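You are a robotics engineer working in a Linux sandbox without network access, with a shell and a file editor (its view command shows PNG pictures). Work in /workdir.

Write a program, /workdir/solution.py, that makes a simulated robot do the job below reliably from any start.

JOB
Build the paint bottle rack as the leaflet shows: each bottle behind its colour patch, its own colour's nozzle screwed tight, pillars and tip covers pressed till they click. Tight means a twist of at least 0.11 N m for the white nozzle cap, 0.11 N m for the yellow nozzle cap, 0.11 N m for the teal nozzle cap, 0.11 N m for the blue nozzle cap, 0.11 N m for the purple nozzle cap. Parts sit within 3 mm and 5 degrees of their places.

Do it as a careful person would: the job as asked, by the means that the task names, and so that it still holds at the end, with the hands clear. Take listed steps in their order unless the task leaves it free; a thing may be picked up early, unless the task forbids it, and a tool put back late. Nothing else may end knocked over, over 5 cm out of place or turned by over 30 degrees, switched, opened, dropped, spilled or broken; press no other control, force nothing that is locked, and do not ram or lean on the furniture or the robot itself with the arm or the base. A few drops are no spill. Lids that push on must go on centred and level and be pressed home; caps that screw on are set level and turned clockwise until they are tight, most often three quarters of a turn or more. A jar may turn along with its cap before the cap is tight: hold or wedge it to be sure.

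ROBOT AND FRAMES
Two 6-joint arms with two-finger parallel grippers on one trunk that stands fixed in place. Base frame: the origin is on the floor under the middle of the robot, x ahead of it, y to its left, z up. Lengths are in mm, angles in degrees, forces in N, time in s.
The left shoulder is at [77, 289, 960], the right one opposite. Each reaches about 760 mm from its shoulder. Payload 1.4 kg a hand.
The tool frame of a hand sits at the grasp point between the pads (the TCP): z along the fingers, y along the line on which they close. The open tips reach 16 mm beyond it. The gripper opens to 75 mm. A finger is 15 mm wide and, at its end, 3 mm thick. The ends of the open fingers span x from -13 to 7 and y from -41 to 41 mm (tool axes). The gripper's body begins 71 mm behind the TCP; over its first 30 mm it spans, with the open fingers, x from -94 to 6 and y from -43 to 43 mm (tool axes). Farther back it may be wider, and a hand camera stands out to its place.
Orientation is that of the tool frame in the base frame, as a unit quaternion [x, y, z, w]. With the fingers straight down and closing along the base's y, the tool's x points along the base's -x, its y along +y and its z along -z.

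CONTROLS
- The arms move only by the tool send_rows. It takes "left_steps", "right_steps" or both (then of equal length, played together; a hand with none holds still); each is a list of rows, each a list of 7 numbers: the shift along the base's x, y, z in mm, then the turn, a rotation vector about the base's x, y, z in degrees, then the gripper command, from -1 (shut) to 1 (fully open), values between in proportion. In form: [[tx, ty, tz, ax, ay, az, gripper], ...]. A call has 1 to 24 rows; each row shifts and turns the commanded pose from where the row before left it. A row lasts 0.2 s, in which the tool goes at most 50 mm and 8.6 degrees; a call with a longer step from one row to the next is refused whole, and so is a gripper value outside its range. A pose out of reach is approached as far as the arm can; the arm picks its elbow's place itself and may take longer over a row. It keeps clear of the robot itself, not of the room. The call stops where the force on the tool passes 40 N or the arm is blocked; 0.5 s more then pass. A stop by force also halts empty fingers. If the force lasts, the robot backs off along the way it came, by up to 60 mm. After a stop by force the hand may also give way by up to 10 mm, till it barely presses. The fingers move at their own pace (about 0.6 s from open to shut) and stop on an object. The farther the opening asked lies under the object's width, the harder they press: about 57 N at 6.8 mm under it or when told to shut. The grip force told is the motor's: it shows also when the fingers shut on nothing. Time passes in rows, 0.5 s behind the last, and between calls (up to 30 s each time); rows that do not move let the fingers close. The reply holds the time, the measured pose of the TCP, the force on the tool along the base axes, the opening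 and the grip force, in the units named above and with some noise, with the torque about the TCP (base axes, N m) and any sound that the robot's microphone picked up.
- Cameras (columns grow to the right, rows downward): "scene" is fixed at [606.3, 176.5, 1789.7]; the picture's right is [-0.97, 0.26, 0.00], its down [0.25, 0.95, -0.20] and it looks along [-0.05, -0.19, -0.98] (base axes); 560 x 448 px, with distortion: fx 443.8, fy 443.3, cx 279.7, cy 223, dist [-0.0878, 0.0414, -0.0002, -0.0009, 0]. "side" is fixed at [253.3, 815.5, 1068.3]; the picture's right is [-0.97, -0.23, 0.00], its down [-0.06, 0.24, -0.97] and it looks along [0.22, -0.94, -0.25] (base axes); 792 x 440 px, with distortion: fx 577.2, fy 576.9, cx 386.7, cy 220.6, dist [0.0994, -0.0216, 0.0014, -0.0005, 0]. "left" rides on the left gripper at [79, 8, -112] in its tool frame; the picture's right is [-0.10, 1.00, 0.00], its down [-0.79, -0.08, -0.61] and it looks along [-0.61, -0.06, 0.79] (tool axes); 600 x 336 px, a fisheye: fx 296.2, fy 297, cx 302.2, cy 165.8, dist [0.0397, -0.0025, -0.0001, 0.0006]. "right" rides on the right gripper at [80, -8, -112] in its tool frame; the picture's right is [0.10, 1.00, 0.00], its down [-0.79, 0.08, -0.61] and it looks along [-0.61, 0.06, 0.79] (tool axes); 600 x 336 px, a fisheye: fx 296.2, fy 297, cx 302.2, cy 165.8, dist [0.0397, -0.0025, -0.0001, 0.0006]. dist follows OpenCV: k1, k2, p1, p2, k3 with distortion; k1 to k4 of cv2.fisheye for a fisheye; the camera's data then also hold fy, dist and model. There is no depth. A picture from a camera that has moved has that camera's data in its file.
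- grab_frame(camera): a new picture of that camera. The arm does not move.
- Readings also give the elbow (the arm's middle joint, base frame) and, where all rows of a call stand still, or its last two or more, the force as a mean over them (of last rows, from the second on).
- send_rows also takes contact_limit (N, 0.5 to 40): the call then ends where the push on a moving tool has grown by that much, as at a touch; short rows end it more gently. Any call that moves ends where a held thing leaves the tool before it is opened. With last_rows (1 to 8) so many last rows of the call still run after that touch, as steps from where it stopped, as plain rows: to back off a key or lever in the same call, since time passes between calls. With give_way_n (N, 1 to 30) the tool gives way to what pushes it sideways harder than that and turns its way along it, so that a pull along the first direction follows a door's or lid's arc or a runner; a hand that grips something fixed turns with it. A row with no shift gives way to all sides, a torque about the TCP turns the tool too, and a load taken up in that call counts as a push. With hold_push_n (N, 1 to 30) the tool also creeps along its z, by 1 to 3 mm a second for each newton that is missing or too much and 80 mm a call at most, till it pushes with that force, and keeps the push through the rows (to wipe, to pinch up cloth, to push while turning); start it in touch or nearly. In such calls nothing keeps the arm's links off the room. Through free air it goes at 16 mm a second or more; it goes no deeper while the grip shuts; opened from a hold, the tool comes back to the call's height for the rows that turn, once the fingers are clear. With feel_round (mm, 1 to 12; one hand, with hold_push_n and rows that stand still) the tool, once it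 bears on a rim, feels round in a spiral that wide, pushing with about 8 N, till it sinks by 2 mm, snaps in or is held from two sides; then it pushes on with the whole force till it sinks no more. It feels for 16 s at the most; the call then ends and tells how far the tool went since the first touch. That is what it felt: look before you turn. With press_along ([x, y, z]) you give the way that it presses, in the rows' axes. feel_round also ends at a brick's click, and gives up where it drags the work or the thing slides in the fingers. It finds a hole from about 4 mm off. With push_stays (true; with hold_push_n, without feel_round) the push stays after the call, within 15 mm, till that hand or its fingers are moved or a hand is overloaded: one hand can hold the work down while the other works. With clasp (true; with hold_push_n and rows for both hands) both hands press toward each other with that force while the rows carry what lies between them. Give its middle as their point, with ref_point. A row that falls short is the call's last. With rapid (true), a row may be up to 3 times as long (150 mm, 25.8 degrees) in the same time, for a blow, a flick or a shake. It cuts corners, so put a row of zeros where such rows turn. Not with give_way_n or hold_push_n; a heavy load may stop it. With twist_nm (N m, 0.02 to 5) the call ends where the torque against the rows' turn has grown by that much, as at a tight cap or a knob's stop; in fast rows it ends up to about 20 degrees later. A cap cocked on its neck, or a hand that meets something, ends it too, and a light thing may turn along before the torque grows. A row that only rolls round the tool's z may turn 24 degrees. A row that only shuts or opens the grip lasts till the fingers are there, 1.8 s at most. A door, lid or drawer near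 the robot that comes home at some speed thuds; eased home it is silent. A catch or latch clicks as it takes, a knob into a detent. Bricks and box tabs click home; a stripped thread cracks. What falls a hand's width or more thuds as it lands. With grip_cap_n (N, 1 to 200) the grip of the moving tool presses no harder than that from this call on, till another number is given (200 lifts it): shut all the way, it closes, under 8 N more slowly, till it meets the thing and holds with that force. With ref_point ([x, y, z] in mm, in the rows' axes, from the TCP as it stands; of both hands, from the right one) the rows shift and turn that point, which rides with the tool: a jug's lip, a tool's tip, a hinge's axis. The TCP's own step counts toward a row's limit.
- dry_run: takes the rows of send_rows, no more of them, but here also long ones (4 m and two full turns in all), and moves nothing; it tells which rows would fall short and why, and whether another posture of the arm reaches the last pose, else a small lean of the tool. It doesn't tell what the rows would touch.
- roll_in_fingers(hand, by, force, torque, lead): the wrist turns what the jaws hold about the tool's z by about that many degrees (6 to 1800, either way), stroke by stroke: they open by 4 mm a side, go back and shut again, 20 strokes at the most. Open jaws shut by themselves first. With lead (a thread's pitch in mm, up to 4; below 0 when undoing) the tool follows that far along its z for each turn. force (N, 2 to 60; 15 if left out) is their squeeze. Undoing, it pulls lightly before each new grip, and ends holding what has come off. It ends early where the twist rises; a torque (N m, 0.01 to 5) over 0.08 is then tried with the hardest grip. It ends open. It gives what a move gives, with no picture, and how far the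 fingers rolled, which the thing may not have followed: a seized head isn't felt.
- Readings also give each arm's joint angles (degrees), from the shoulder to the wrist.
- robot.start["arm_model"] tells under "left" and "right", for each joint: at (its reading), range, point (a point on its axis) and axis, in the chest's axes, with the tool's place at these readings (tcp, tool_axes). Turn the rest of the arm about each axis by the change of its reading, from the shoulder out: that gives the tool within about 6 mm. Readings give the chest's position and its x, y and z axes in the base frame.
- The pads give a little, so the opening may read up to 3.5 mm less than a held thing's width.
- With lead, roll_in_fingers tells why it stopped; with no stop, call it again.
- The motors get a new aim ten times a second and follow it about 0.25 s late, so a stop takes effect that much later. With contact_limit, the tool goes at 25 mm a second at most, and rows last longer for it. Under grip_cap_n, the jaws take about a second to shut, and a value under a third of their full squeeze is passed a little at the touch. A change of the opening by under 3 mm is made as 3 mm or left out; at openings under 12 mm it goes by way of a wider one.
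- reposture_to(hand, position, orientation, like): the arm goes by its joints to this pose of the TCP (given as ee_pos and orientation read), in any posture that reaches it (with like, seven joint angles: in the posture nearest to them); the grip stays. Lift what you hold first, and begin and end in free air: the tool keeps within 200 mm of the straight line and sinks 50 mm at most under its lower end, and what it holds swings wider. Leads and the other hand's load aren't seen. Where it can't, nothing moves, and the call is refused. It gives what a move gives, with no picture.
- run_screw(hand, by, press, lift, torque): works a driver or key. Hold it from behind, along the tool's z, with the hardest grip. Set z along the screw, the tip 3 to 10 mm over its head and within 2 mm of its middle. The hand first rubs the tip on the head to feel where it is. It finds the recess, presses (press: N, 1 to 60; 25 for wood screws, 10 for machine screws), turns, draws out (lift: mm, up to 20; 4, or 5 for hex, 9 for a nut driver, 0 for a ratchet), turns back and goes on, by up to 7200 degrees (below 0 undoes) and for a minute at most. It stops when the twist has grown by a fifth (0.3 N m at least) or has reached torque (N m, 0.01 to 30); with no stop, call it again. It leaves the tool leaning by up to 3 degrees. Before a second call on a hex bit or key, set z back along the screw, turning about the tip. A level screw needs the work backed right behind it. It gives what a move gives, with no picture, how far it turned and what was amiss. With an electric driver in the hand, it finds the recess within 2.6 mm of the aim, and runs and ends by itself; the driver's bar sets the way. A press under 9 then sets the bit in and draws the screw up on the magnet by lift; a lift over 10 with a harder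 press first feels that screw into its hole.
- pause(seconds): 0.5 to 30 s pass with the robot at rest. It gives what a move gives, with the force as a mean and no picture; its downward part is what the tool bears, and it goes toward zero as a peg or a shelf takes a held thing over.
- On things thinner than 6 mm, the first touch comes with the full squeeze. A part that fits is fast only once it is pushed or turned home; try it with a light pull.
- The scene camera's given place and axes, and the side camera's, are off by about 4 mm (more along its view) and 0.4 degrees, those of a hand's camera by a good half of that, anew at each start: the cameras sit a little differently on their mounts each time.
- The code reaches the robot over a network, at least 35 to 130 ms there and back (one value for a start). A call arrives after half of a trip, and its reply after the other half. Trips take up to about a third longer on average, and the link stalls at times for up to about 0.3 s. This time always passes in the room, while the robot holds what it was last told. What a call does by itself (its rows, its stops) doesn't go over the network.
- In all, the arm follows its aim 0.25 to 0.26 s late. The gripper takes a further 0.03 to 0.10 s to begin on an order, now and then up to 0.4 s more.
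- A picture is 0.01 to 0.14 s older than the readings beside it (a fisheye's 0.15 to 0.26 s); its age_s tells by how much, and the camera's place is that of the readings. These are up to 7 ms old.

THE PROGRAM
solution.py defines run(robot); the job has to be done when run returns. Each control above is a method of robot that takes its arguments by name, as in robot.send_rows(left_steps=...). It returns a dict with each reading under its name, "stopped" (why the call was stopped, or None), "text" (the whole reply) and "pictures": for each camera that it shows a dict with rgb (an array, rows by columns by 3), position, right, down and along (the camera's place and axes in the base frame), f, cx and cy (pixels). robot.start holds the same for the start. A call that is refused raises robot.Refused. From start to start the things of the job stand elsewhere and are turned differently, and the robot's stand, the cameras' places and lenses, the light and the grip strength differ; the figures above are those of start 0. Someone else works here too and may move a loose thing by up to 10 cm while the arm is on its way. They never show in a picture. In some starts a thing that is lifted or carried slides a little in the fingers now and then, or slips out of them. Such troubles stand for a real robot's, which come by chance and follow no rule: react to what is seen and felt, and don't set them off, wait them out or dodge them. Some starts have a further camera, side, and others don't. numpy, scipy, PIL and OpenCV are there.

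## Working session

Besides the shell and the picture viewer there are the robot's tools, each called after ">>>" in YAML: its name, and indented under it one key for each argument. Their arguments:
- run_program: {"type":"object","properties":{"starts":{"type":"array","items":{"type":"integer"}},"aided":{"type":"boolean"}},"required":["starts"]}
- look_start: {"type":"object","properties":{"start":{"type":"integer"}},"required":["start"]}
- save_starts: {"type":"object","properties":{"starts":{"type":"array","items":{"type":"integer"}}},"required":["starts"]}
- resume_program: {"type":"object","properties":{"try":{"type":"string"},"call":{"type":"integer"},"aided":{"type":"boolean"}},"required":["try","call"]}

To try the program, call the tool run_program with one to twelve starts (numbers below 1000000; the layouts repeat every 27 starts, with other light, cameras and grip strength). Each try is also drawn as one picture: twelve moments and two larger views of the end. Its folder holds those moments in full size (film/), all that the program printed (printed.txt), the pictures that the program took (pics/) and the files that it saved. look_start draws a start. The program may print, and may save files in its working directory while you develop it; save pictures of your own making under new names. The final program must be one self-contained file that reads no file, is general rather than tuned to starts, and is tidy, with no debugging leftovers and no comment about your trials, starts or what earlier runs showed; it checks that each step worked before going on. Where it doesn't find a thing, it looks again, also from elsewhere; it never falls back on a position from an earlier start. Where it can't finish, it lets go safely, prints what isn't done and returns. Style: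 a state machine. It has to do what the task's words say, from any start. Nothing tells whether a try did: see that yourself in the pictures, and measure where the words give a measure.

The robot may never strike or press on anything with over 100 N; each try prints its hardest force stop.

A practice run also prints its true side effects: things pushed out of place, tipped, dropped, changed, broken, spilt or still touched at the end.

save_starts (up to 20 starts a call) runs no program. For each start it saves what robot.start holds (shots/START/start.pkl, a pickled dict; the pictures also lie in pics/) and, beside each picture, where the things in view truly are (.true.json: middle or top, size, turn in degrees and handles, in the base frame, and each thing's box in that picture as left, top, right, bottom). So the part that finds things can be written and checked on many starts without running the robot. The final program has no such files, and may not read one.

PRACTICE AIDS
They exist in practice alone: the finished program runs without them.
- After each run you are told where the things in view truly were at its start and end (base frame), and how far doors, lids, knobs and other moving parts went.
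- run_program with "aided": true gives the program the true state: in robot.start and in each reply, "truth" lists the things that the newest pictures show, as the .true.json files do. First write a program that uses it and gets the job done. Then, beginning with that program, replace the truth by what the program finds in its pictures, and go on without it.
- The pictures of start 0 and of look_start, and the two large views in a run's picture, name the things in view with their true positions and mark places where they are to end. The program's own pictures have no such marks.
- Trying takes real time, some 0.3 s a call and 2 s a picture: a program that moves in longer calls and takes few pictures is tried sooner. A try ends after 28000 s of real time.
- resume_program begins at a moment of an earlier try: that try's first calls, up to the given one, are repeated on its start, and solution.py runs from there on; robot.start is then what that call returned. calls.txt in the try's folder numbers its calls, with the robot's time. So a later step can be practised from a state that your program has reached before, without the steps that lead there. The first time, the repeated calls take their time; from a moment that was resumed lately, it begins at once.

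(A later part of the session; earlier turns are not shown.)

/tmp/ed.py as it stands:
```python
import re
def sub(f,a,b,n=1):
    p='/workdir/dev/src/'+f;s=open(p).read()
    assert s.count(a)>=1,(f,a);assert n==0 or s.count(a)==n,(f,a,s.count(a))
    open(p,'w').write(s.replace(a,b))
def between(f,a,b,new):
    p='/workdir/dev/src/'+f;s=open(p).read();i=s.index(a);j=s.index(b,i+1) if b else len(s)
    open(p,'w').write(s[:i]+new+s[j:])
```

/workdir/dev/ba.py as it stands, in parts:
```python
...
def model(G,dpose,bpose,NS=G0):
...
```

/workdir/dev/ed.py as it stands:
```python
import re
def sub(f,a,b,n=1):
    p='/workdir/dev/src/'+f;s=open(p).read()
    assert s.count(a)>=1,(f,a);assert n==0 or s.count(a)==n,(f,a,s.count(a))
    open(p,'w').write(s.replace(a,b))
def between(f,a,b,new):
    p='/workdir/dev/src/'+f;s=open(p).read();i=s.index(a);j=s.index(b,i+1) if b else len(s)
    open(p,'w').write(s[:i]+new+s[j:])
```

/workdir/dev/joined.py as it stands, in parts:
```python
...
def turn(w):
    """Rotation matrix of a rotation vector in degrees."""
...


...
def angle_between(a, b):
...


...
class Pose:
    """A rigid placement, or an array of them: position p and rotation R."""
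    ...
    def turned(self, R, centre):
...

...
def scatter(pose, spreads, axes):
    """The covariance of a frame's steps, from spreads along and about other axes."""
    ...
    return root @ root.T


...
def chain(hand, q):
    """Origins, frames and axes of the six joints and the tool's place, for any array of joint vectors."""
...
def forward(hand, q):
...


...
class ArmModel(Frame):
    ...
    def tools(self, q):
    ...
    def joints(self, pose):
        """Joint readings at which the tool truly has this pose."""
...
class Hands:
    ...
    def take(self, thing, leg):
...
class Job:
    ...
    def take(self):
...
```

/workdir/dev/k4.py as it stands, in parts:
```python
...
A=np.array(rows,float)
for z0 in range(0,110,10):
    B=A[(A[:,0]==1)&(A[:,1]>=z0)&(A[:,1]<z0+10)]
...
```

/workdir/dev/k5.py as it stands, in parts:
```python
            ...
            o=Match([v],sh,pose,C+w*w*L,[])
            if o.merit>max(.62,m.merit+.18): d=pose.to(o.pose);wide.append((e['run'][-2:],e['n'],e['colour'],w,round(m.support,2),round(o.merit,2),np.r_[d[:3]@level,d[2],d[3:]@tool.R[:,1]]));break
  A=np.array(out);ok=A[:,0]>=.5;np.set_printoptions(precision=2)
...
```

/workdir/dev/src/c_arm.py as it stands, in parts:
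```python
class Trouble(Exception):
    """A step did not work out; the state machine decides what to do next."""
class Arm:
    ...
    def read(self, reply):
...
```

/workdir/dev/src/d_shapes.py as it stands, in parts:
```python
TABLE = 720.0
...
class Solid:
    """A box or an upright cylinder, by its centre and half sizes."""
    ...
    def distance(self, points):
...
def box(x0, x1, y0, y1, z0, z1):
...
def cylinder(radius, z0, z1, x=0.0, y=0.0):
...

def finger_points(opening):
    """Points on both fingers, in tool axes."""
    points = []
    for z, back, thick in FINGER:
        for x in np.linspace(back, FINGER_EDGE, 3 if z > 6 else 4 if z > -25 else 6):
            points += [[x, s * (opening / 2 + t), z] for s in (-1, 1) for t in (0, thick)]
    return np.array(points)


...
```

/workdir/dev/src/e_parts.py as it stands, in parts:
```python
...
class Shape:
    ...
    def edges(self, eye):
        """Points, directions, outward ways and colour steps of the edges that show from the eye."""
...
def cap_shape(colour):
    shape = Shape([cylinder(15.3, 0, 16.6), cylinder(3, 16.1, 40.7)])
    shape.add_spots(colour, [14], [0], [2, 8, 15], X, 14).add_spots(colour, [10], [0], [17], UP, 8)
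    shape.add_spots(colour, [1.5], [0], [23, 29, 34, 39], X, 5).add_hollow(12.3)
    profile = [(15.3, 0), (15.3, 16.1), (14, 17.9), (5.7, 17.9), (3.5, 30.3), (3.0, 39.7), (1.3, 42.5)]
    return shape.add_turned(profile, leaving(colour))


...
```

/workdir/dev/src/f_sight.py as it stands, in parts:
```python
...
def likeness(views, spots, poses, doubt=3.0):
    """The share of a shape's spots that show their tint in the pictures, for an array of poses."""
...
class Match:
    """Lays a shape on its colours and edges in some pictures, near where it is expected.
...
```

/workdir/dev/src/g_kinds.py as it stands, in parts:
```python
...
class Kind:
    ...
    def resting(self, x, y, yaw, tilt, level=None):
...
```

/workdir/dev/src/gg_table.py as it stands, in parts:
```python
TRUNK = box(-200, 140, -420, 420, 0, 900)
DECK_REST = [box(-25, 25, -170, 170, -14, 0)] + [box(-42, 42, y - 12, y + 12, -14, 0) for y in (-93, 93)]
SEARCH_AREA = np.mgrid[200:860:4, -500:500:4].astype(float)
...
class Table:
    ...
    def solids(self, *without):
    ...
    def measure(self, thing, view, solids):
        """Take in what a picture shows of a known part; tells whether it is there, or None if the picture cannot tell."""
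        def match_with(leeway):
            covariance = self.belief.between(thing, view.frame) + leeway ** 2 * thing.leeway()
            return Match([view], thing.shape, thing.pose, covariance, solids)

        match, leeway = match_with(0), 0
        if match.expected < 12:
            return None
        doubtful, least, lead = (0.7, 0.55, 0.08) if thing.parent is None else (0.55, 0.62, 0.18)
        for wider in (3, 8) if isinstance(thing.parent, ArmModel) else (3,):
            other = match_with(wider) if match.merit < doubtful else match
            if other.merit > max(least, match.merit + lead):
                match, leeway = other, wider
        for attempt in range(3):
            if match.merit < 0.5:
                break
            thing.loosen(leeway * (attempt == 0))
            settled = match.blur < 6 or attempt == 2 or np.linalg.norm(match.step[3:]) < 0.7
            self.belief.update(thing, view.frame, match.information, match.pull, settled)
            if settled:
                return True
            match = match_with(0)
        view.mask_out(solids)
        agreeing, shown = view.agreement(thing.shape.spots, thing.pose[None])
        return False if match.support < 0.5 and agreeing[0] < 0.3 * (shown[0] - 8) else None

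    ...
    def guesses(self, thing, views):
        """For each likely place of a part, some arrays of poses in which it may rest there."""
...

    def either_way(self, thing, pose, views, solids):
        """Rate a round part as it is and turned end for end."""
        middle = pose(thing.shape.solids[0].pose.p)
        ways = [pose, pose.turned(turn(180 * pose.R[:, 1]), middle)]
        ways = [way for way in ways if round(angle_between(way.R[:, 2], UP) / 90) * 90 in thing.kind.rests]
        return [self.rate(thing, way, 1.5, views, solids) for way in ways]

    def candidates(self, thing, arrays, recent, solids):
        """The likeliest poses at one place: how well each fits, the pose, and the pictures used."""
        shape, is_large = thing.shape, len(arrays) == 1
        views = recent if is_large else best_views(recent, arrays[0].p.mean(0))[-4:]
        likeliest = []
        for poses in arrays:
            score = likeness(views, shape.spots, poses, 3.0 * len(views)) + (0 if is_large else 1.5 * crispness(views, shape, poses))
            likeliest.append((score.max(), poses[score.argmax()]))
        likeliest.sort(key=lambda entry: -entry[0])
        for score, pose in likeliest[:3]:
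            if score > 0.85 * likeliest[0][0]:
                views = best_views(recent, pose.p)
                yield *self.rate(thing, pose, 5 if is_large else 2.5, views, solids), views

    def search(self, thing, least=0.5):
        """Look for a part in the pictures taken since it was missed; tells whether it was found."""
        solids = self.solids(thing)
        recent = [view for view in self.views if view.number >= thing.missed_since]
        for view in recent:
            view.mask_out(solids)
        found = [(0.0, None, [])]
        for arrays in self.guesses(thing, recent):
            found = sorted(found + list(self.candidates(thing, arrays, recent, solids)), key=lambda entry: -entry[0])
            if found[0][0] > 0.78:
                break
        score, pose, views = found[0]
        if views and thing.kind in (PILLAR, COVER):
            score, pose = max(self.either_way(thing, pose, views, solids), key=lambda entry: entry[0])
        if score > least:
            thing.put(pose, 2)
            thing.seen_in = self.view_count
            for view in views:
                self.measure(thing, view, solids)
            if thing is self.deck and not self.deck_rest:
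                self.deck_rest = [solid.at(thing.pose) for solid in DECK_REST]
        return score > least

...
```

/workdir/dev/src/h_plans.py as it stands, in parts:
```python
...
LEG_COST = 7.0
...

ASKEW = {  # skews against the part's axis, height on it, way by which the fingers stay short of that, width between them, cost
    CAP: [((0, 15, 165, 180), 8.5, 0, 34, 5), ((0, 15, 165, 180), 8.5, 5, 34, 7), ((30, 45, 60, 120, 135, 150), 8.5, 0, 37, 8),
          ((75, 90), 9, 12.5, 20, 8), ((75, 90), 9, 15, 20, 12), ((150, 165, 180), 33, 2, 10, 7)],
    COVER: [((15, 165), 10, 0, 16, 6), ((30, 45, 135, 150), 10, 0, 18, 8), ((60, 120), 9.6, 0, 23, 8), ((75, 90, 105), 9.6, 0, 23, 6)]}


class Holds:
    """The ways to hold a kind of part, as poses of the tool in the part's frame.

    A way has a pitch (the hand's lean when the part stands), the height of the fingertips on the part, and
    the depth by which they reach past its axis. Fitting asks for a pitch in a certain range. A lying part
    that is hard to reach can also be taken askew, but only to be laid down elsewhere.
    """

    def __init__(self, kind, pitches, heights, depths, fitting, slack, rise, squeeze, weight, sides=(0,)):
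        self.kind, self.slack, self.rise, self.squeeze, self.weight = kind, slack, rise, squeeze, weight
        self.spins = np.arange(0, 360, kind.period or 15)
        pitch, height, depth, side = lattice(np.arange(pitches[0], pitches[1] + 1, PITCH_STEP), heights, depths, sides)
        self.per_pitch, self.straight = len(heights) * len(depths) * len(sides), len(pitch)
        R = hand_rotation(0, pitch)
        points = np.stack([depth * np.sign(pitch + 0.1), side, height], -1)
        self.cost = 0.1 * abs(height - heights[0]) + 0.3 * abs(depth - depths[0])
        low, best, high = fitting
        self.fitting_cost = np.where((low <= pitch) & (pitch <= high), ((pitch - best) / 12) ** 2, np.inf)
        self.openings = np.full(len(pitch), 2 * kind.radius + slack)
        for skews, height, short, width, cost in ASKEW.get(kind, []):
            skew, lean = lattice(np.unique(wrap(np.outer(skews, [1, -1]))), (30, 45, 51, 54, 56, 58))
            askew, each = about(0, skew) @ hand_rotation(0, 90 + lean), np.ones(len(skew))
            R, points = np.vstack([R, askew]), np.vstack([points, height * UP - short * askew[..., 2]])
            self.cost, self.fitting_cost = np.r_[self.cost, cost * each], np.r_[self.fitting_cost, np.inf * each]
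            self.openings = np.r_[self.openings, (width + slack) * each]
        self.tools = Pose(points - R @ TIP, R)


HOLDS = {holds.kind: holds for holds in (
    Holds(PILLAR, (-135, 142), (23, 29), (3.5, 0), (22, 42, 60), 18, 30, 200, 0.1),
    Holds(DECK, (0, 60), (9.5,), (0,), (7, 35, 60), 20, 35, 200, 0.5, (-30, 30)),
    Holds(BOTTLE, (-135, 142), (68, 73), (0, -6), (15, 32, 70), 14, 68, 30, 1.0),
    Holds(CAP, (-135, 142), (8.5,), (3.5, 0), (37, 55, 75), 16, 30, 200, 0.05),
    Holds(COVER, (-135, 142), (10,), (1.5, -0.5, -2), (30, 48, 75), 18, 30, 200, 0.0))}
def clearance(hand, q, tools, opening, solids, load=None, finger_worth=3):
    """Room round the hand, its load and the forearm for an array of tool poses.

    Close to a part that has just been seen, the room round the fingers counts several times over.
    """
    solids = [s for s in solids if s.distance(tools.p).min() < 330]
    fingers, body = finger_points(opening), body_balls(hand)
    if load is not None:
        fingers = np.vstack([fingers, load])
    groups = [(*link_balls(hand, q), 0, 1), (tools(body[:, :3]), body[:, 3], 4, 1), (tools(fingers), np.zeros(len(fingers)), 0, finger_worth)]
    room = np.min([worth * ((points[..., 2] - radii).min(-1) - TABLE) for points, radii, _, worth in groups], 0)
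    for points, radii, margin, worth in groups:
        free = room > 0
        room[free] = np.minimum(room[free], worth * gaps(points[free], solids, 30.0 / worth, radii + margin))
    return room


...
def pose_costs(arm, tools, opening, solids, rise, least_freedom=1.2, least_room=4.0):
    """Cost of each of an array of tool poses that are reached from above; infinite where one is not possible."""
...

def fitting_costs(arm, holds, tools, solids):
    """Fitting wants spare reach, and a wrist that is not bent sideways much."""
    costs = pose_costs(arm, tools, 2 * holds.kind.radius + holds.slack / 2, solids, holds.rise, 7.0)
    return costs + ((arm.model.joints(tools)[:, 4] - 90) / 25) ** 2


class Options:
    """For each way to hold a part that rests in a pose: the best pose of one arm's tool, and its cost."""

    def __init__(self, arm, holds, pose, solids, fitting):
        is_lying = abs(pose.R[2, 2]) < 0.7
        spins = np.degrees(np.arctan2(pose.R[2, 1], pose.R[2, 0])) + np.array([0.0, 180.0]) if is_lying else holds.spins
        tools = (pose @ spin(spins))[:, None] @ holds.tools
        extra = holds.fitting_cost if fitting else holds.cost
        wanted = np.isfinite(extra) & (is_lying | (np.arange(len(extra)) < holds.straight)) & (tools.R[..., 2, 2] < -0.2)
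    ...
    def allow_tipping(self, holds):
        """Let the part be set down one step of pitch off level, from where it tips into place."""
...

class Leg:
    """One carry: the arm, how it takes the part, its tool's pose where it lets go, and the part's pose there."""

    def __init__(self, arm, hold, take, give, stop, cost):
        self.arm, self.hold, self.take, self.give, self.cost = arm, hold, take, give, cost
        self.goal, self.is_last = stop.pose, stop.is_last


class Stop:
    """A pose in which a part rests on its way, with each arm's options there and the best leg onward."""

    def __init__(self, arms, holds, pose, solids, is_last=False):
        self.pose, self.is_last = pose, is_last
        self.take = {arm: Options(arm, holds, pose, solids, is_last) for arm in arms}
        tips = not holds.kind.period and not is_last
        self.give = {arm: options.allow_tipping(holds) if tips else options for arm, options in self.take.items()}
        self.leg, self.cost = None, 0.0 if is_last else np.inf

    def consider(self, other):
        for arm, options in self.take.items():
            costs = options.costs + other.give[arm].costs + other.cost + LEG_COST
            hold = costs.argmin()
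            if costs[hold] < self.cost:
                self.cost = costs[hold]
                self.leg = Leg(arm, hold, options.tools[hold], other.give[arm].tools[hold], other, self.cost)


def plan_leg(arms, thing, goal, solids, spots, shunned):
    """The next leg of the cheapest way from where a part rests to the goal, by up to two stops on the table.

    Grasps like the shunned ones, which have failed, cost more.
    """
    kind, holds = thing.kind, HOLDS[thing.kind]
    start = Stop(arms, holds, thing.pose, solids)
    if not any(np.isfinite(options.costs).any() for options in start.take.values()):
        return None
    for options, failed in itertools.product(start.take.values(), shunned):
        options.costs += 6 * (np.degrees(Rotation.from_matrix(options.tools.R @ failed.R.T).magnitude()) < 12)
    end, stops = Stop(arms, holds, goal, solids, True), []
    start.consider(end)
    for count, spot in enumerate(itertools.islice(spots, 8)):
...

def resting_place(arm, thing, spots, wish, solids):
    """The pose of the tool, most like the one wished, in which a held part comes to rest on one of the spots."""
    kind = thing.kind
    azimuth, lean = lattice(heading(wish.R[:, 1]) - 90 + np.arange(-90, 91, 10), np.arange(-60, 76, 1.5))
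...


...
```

View /workdir/dev/v/m.png

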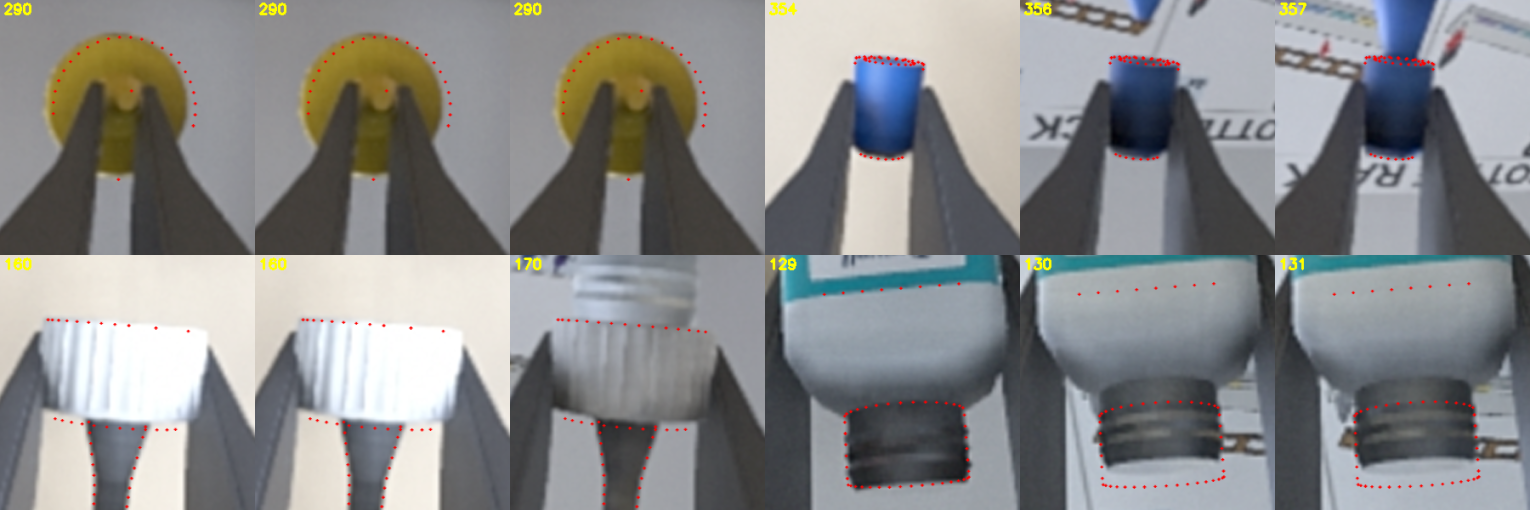

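```bash
cd /workdir; cat > /tmp/e2.py <<'E'
exec(open('/workdir/dev/ed.py').read())
f='e_parts.py'
sub(f,"(15.3, 16.1), (14, 17.9), (5.7, 17.9), (3.5, 30.3)","(15.3, 15.8), (13.8, 17.2), (6.2, 17.2), (3.5, 30.3)")
sub(f,"cylinder(15.3, 0, 16.6), cylinder(3, 16.1, 40.7)","cylinder(15.3, 0, 16.1), cylinder(3, 15.6, 40.7)")
f='gg_table.py'
sub(f,'''        doubtful, least, lead = (0.7, 0.55, 0.08) if thing.parent is None else (0.55, 0.62, 0.18)
''','''        doubtful, least, lead, more = (0.7, 0.55, 0.08, -np.inf) if thing.parent is None else (0.55, 0.62, 0.18, 6)
''')
sub(f,"if other.merit > max(least, match.merit + lead):","if other.merit > max(least, match.merit + lead) and other.count >= match.count + more:")
sub(f,"TRUNK = box(-200, 140, -420, 420, 0, 900)\n","")
sub(f,'''        found = [(0.0, None, [])]
        for arrays in self.guesses(thing, recent):
            found = sorted(found + list(self.candidates(thing, arrays, recent, solids)), key=lambda entry: -entry[0])
''','''        found = [(0.0, None, [])]
        for arrays in self.guesses(thing, recent):
            for score, pose, views in self.candidates(thing, arrays, recent, solids):
                is_far = thing.seen_in and np.linalg.norm((pose.p - thing.pose.p)[:2]) > 150
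                found.append((score - 0.1 * is_far, pose, views))
            found.sort(key=lambda entry: -entry[0])
''')
sub(f,'''            score, pose = max(self.either_way(thing, pose, views, solids), key=lambda entry: entry[0])
''','''            pose = self.likelier_way(thing, pose, views, solids)
''')
between(f,"    def either_way(","    def candidates(",'''    def likelier_way(self, thing, pose, views, solids):
        """A round part's pose as it is or turned end for end, whichever explains more edges."""
        def worth(way):
            match = Match(views, thing.shape, way, scatter(way, 1.5 * thing.kind.sliding, Pose(way(thing.kind.middle))), solids)
            return match.count - 0.5 * (match.expected - match.count) + 15 * len(views) * likeness(views, thing.shape.spots, match.pose[None])[0]

        other = pose.turned(turn(180 * pose.R[:, 1]), pose(thing.shape.solids[0].pose.p))
        may_rest = round(angle_between(other.R[:, 2], UP) / 90) * 90 in thing.kind.rests
        return other if may_rest and worth(other) > worth(pose) + 2 + 4 * len(views) * (other.R[2, 2] < -0.5) else pose

''')
f='d_shapes.py'
sub(f,'''def finger_points(opening):''','''TRUNK = box(-200, 140, -411, 411, 0, 844)


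def trunk_gap(hand, q):
    """Room before the robot, which takes the gripper and its camera for two large balls, refuses to go nearer to its trunk."""
    return (TRUNK.distance(forward(hand, q)([[-30, 0, -63], [93, 0, -120]])) - [94, 31]).min(-1)


def finger_points(opening):''')
f='h_plans.py'
sub(f,'''    room = np.min([worth * ((points[..., 2] - radii).min(-1) - TABLE) for points, radii, _, worth in groups], 0)
''','''    room = np.min([worth * ((points[..., 2] - radii).min(-1) - TABLE) for points, radii, _, worth in groups] + [trunk_gap(hand, q)], 0)
''')
between(f,"ASKEW = {","class Holds",'''ASKEW = {  # skews against the part's axis, height on it, way by which the fingers stay short of that, width between them, cost
    PILLAR: [((20, 35, 145, 160), 21, 1.5, 22, 8)],
    CAP: [((0, 15, 165, 180), 8.5, 0, 34, 5), ((0, 15, 165, 180), 8.5, 5, 34, 7), ((30, 45, 60, 120, 135, 150), 8.5, 0, 37, 8),
          ((75, 90), 9, 12.5, 20, 8), ((75, 90), 9, 15, 20, 12), ((150, 165, 180), 33, 2, 10, 7)],
    COVER: [((15, 165), 10, 3.5, 16, 6), ((30, 45, 135, 150), 10, 3.5, 18, 8), ((60, 120), 9.6, 3.5, 23, 8), ((75, 90, 105), 9.6, 3.5, 23, 6)]}


''')
sub(f,"(30, 45, 51, 54, 56, 58))","(10, 30, 45, 51, 54, 56, 58))")
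sub(f,"self.per_pitch, self.straight = len(heights) * len(depths) * len(sides), len(pitch)","self.pitches, self.per_pitch, self.straight = pitch, len(heights) * len(depths) * len(sides), len(pitch)")
sub(f,"self.cost = 0.1 * abs(height - heights[0]) + 0.3 * abs(depth - depths[0])","self.cost = 0.1 * abs(height - heights[0]) + 0.3 * abs(depth - depths[0]) + (side / 40) ** 2")
sub(f,"Holds(DECK, (0, 60), (9.5,), (0,), (7, 35, 60), 20, 35, 200, 0.5, (-30, 30))","Holds(DECK, (0, 60), (9.5,), (0, 9), (0, 35, 60), 20, 35, 200, 0.5, (-90, -30, 30, 90))")
between(f,"def fitting_costs(","class Options",'''def fitting_costs(arm, holds, tools, solids, least_freedom=7.0, least_room=4.0):
    """Fitting wants spare reach, and a wrist that is not bent sideways much."""
    costs = pose_costs(arm, tools, 2 * holds.kind.radius + holds.slack / 2, solids, holds.rise, least_freedom, least_room)
    return costs + ((arm.model.joints(tools)[:, 4] - 90) / 25) ** 2


''')
between(f,"class Leg:","def resting_place(",'''class Leg:
    """One carry of a part: the arm, its hold, its tool's poses where it takes and lets go, and the stop that it leads to."""

    def __init__(self, thing, arm, hold, take, give=None, stop=None, cost=0.0):
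        self.thing, self.arm, self.hold, self.take, self.give, self.stop, self.cost = thing, arm, hold, take, give, stop, cost


class Stop:
    """A pose in which a part rests on its way, with each arm's options there and the best leg onward."""

    def __init__(self, arms, thing, pose, solids, is_seat=False):
        self.thing, self.pose, self.is_seat = thing, pose, is_seat
        holds = HOLDS[thing.kind]
        self.take = {arm: Options(arm, holds, pose, solids, is_seat) for arm in arms}
        tips = not holds.kind.period and not is_seat
        self.give = {arm: options.allow_tipping(holds) if tips else options for arm, options in self.take.items()}
        self.leg, self.cost = None, 0.0 if is_seat else np.inf

    @property
    def is_in_reach(self):
        return any(np.isfinite(options.costs).any() for options in self.take.values())

    def consider(self, other):
        for arm, options in self.take.items():
            costs = options.costs + other.give[arm].costs + other.cost + LEG_COST
            hold = costs.argmin()
            if costs[hold] < self.cost:
                self.cost = costs[hold]
                self.leg = Leg(self.thing, arm, hold, options.tools[hold], other.give[arm].tools[hold], other, self.cost)


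def stops_at(arms, thing, spot, solids):
    """The stops on one spot of the table, with room for a part that lands a little aside."""
    kind, roomy = thing.kind, [Solid(solid.pose, solid.half + 5, solid.is_round) for solid in solids]
    poses = [kind.resting(*spot, yaw, 0) for yaw in range(0, max(kind.period, 1), 15)]
    if thing.pose.R[2, 2] < 0.7:
        poses += [kind.resting(*spot, yaw, 90) for yaw in range(0, 360, 30)]
    return [Stop(arms, thing, pose, roomy) for pose in poses]


def plan_leg(arms, thing, seat, solids, spots, shunned):
    """The next leg of the cheapest way from where a part rests to its seat, by up to two stops on the table.

    Grasps like the shunned ones, which have failed, cost more.
    """
    start = Stop(arms, thing, thing.pose, solids)
    if not start.is_in_reach:
        return None
    for options, failed in itertools.product(start.take.values(), shunned):
        options.costs += 6 * (np.degrees(Rotation.from_matrix(options.tools.R @ failed.R.T).magnitude()) < 12)
    end, stops = Stop(arms, thing, seat, solids, True), []
    start.consider(end)
    for count, spot in enumerate(itertools.islice(spots, 8)):
        if start.cost < 2 * LEG_COST + 5 + 5 * count:
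            break
        new = stops_at(arms, thing, spot, solids)
        stops += new
        for stop, other in itertools.chain(zip(new, itertools.repeat(end)), itertools.product(stops, stops), itertools.product([start], stops)):
            stop.consider(other)
    return start.leg


def plan_move(arms, thing, solids, spots):
    """A leg that brings a part to one of the spots, to stay there."""
    start = Stop(arms, thing, thing.pose, solids)
    for count, spot in enumerate(itertools.islice(spots, 4 * start.is_in_reach)):
        for stop in stops_at(arms, thing, spot, solids):
            stop.cost = count
            start.consider(stop)
    return start.leg


def plan_press(arms, thing, solids):
    """The steepest good hold on a part that stands in its place, for pressing it down hard."""
    holds, legs = HOLDS[thing.kind], []
    for arm in arms:
        options = Options(arm, holds, thing.pose, solids, False)
        costs = options.costs[:holds.straight] + ((holds.pitches - 10) / 9) ** 2
        costs += ((arm.model.joints(options.tools[:holds.straight])[:, 4] - 90) / 15) ** 2
        legs.append(Leg(thing, arm, costs.argmin(), options.tools[costs.argmin()], cost=costs.min()))
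    leg = min(legs, key=lambda leg: leg.cost)
    if leg.cost == np.inf:
        raise Trouble(f"no room to press the {thing}")
    return leg


''')
E
python /tmp/e2.py; sed 's/range(0,110,10)/range(0,60,6)/; s/z0+10/z0+6/' dev/k4.py > /tmp/k4.py; python /tmp/k4.py cap; sed -i 's/if o.merit>max(.62,m.merit+.18)/if o.count>=m.count+6 and o.merit>max(.62,m.merit+.18)/' dev/k5.py; python dev/k5.py cap cover bottle
```

```text
side 18 41 L 0.27 R 0.41
side 24 40 L -0.03 R 0.05
side 30 42 L -0.00 R 0.07
side 36 41 L 0.00 R 0.21
level 0.0 221 [-0.78 -0.09  0.5 ] out z -0.5
level 16.0 41 [-0.99 -0.28  0.9 ] out z 0.1
level 17.0 54 [-0.72 -0.49  0.68] out z 0.9
level 42.0 32 [-0.35 -0.19  0.66] out z 0.9
cap 62 few edges 0 merit pct [0.53 0.78 0.84 0.86] step mean [ 0.15 -0.15 -0.98] sd [0.2  0.45 0.55]
    27 290 yellow 8 0.56 0.75 [-2.6 -1.8 16.5]
cover 30 few edges 0 merit pct [0.52 0.72 0.8  0.91] step mean [ 0.02 -0.16 -0.3 ] sd [0.17 0.51 0.83]
bottle 174 few edges 0 merit pct [0.47 0.6  0.67 0.73] step mean [ 0.11  0.03 -0.1 ] sd [0.31 0.69 0.23]
    27 130 teal 3 0.39 0.76 [ 0.6 -4.4 -0.3]
    27 131 teal 3 0.41 0.74 [ 0.7 -4.5 -0.2]
    27 132 teal 3 0.53 0.68 [ 0.6 -4.3 -0.4]
    33 68 white 8 0.48 0.7 [-0.2  2.  -1.6]
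    33 84 teal 3 0.44 0.79 [ 0.5 -3.9  0.3]
```

```bash
cd /workdir; wc -l dev/src/*; cat dev/src/j_hands.py
```

```text
   117 dev/src/a_geometry.py
    68 dev/src/aa_belief.py
   158 dev/src/b_kinematics.py
   215 dev/src/c_arm.py
    95 dev/src/d_shapes.py
   202 dev/src/e_parts.py
   237 dev/src/f_sight.py
    82 dev/src/g_kinds.py
   218 dev/src/gg_table.py
   301 dev/src/h_plans.py
   232 dev/src/j_hands.py
   163 dev/src/k_fitting.py
   136 dev/src/m_job.py
  2224 total
FIRST_LOOKS = [(520, -30, 20, 15), (600, 0, 30, 30), (480, 0, 40, 5), (560, 60, 35, 20)]
SURVEY = {  # what to look at, from the middle of the base, and the azimuth, lean and distance of the look
    "right": [(-160, -40, 0, -5, 330), (-70, -120, 65, 12, 330), (-20, 20, 25, 35, 330), (50, -240, 45, 18, 300),
              (80, -250, 0, 8, 300), (-100, -240, -45, 12, 300), (-100, -260, 0, -8, 300), (-60, -60, -15, 22, 350)],
    "left": [(-60, 30, -20, 15, 420), (-70, 120, -65, 12, 370), (-20, -20, -25, 35, 370), (50, 240, -45, 18, 340),
             (-100, 240, 45, 12, 340), (-100, 260, 0, -8, 340), (-60, 60, 15, 22, 390)]}


class Hands:
    """Looking, travelling, taking and setting down: what both arms do for every part."""

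    def __init__(self, robot):
        self.robot, self.belief = robot, Belief()
        self.table = Table(self.belief)
        self.arms = [Arm(robot, self.belief, hand) for hand in SIDE]
        scene = robot.start["pictures"]["scene"]
        R = Rotation.from_matrix(np.transpose([scene["right"], scene["down"], scene["along"]])).as_matrix()
        self.scene_camera = Frame(self.belief, Pose(scene["position"], R), None, [3, 3, 5, 0.35, 0.35, 0.35])

    def other(self, arm):
        return self.arms[1 - self.arms.index(arm)]

    def nearest_arm(self, point):
        return self.arms[int(point[1] < 0)]

    def load(self, arm):
        """The part in an arm's hand, if any."""
        return next((thing for thing in self.table.things if thing.parent is arm.model), None)

    def travel(self, arm, goal):
        thing = self.load(arm)
        solids = self.table.obstacles(thing) + self.other(arm).solids()
        arm.follow(route(arm, goal, max(arm.opening, arm.asked_opening), solids, thing and thing.local(thing.corners())))
        arm.settle()

    def park(self, arm):
        side = SIDE[arm.hand]
        goal = Pose([250, 410 * side, 1020], hand_rotation(25 * side, 15))
        if np.linalg.norm(arm.pose.p - goal.p) > 40:
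            self.travel(arm, goal)

    def picture(self, arm):
        picture = self.robot.grab_frame(camera=arm.hand)["pictures"][arm.hand]
        hulls = map(arm.model.camera.local.inv(), hand_hulls(arm.opening + (arm.grip == -1)))
        return self.table.add_view(picture, arm.model.camera, self.other(arm).solids(), hulls)

    def look(self, arm):
        """Measure the parts in a new picture of a hand's camera; tells which of them it shows.

        A picture in which much is amiss is taken a second time before it is believed.
        """
        table = self.table
        shown, missing = table.observe(self.picture(arm))
        if table.base in missing or len(missing) > 1 + len(shown) // 3:
            table.views.pop()
            arm.settle()
            shown, missing = table.observe(self.picture(arm))
        self.follow_up(missing)
        return shown

    def look_over_table(self):
        picture = self.robot.grab_frame(camera="scene")["pictures"]["scene"]
        view = self.table.add_view(picture, self.scene_camera, self.arms[0].solids() + self.arms[1].solids())
        self.follow_up(self.table.observe(view)[1])

    def follow_up(self, missing):
        """Note which parts the last picture lacks, and search it for the loose ones."""
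        table, before = self.table, self.table.base.pose
        for thing in missing:
            thing.missed_since = thing.missed_since or table.view_count
            if thing.parent is None:
                table.search(thing, 0.62)
        if np.linalg.norm(table.base.pose.p - before.p) > 8:
            raise Trouble("the rack has moved")

    def go_to_see(self, arm, target, azimuth, lean, distance):
        self.park(self.other(arm))
        goal = viewpoint(arm, target, azimuth, lean, distance, self.table.obstacles() + self.other(arm).solids())
        arm.asked_opening = 75.0
        self.travel(arm, goal)

    def see_fingers(self, arm, view):
        """Learn from the outline of the open fingers how the camera sits on the hand."""
        match = Match([view], fingers_shape(), arm.pose, self.belief.between(arm.model, view.frame), [], True)
        if match.support > 0.6 and arm.opening > 74:
            self.belief.update(arm.model, view.frame, 0.2 * match.information, 0.2 * match.pull)

    def survey(self):
        """Look at the table from many sides, which also teaches the errors of both arms, and find the parts."""
        table = self.table
        for arm in self.arms:
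            arm.resync()
        for (x, y, azimuth, lean), arm in itertools.product(FIRST_LOOKS, self.arms[::-1]):
            if not table.base.known:
                self.go_to_see(arm, np.array([x, -SIDE[arm.hand] * y, TABLE]), -SIDE[arm.hand] * azimuth, lean, 420)
                view = self.picture(arm)
                table.find_base(view)
                table.observe(view)
        if not table.base.known:
            raise Trouble("the base is nowhere to be seen")
        for arm in self.arms[::-1]:
            for x, y, *way in SURVEY[arm.hand]:
                with contextlib.suppress(Trouble):
                    self.go_to_see(arm, table.base.pose.p + [x, y, -12], *way)
                    self.look(arm)
                    self.see_fingers(arm, table.views[-1])
            self.park(arm)
        self.look_over_table()
        table.search_all()
        table.ground = [thing.centre[:2] for thing in table.things if thing.known]

    def find(self, thing):
        """Look for a part from one place after another, first where it was or where its like are."""
        table = self.table
        alike = [other.centre for other in table.of(thing.kind) if other.known and other.parent is None]
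        centre = thing.centre if thing.seen_in else np.mean(alike or [table.base.pose.p], 0)
        targets = table.base.pose.p + np.transpose(lattice((-220, -80, 80), (-300, -170, 0, 170, 300), [-12]))
        targets = [centre] * 2 + sorted(targets, key=lambda target: np.linalg.norm(target - centre))
        if not thing.known and table.search(thing, 0.6):
            return
        for count, target in enumerate(targets):
            arm = self.nearest_arm(target)
            with contextlib.suppress(Trouble):
                azimuth = heading(target - shoulder(arm.hand)) + 25 * (-1) ** count
                self.go_to_see(arm, np.r_[target[:2], TABLE], azimuth, -5, 260)
                self.look(arm)
                if thing.missed_since is None or count and table.search(thing, 0.6 if count < 5 else 0.5):
                    return
        raise Trouble(f"the {thing} is nowhere to be seen")

    def confirm(self, arm, thing):
        """Look at a resting part from near by; it has to be about where and as it was thought to be."""
        table, before, seen_in = self.table, thing.pose, thing.seen_in
        thing.loosen(0.7)
        self.look(arm)
        if thing.seen_in == seen_in and not thing.missed_since:
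            thing.missed_since = table.view_count
            if not table.search(thing, 0.55) and table.view_count - seen_in < 3:
                thing.missed_since = None
        if thing.missed_since:
            table.lose(thing)
        elif thing.kind in (PILLAR, COVER):
            ways = table.either_way(thing, thing.pose, table.views[-1:], table.solids(thing))
            if ways[-1][0] > ways[0][0] + 0.05:
                thing.put(ways[-1][1], 1)
        if not thing.known or np.linalg.norm(before.p - thing.pose.p) > 12 or angle_between(before.R[:, 2], thing.pose.R[:, 2]) > 12:
            raise Trouble(f"the {thing} is not as it was")

    def take(self, thing, leg):
        arm, holds = leg.arm, HOLDS[thing.kind]
        hold, opening = thing.pose.inv() @ leg.take, holds.openings[leg.hold]
        self.park(self.other(arm))
        arm.asked_opening = opening
        self.travel(arm, leg.take.shifted(HOVER * UP))
        self.confirm(arm, thing)
        goal = like(thing, hold, leg.take)
        if pose_costs(arm, goal[None], opening - 3, self.table.obstacles(thing), HOVER, 0.6, 1.5)[0] == np.inf:
            raise Trouble(f"no room to take the {thing}")
        arm.move(goal.shifted(12 * UP), step=12, rest=0)
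        arm.line_up(Pose(TIP), goal @ Pose(TIP), [0.2, 0.2, 0.2], 10, 1.2)
        arm.lower(Pose(TIP), goal @ Pose(TIP))
        held, is_askew = arm.pose.inv() @ thing.pose, leg.hold >= holds.straight
        arm.set_opening(0, 15 if is_askew else holds.squeeze)
        if not (2 < arm.opening < opening - 5 if is_askew else abs(arm.opening + 1 - 2 * thing.kind.radius) < 3):
            thing.loosen(3)
            raise Trouble(f"the fingers did not close on the {thing}")
        thing.put(arm.pose @ (held if is_askew else centred(held, thing.kind, hold)), 0.7, arm.model)
        arm.weight, arm.held_width = holds.weight, arm.opening
        arm.rise(max(HOVER, holds.rise))
        self.see_load(arm)

    def see_load(self, arm):
        """Measure how a part sits in the fingers; it may have slid."""
        thing = self.load(arm)
        if not arm.is_holding:
            raise Trouble(f"the {thing} has slipped from the fingers")
        self.look(arm)

    def let_go(self, arm, rise):
        arm.weight = 0.0
        arm.relax()
        arm.set_opening(min(arm.opening + 10, 75))
        arm.rise(rise)

    def set_down(self, arm, spots, wish):
        """Put the held part on the table, to be taken again in another way."""
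        thing, table = self.load(arm), self.table
        goal = resting_place(arm, thing, spots, wish, table.obstacles(thing))
        self.travel(arm, goal.shifted(30 * UP))
        self.see_load(arm)
        goal = resting_place(arm, thing, [(goal @ thing.local)(thing.kind.middle)[:2]], goal, table.obstacles(thing))
        if thing.kind is not DECK and gaps((goal @ thing.local)(thing.corners()[None]), table.solids(thing))[0] < 8:
            raise Trouble(f"something is where the {thing} was to go")
        arm.move(goal.shifted(8 * UP), step=10, rest=0)
        arm.lower(Pose(), goal.shifted(-0.7 * UP))
        thing.put(thing.kind.settled(thing.pose), 2.5)
        self.let_go(arm, HOVER)
        self.look(arm)
        if thing.seen_in < table.view_count:
            table.lose(thing)

    def withdraw(self, arm):
        """Take a hand up and away from whatever it touches; a part that it no longer holds is lost."""
        thing = self.load(arm)
        if thing and arm.is_holding:
            arm.relax()
            arm.rise(HOLDS[thing.kind].rise)
            return
        if thing:
            self.table.lose(thing)
        if arm.grip == -1:
            self.let_go(arm, HOVER)
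        elif arm.pose.p[2] < TABLE + 160:
            arm.rise(30)


def like(thing, hold, planned):
    """The tool's pose for a hold, turned about a round part's axis so as to stay near the one planned."""
    tools = thing.pose @ spin(np.arange(0, 360, thing.kind.period or 1)) @ hold
    return tools[(tools.R * planned.R).sum((1, 2)).argmax()]


def centred(held, kind, hold):
    """A part's pose in the tool once the fingers have closed on it and squared it up."""
    grip = hold(TIP) * [0, kind is DECK, 1]
    if kind.period:
        across = held.R[:, abs(held.R[1]).argmax()]
        R = swing(across, Y * np.sign(across[1]))
    else:
        R = swing(held.R[:, 2], held.R[:, 2] * [1, 0, 1])
    held = held.turned(R, held(grip))
    return held.shifted(-held(grip)[1] * Y)
```

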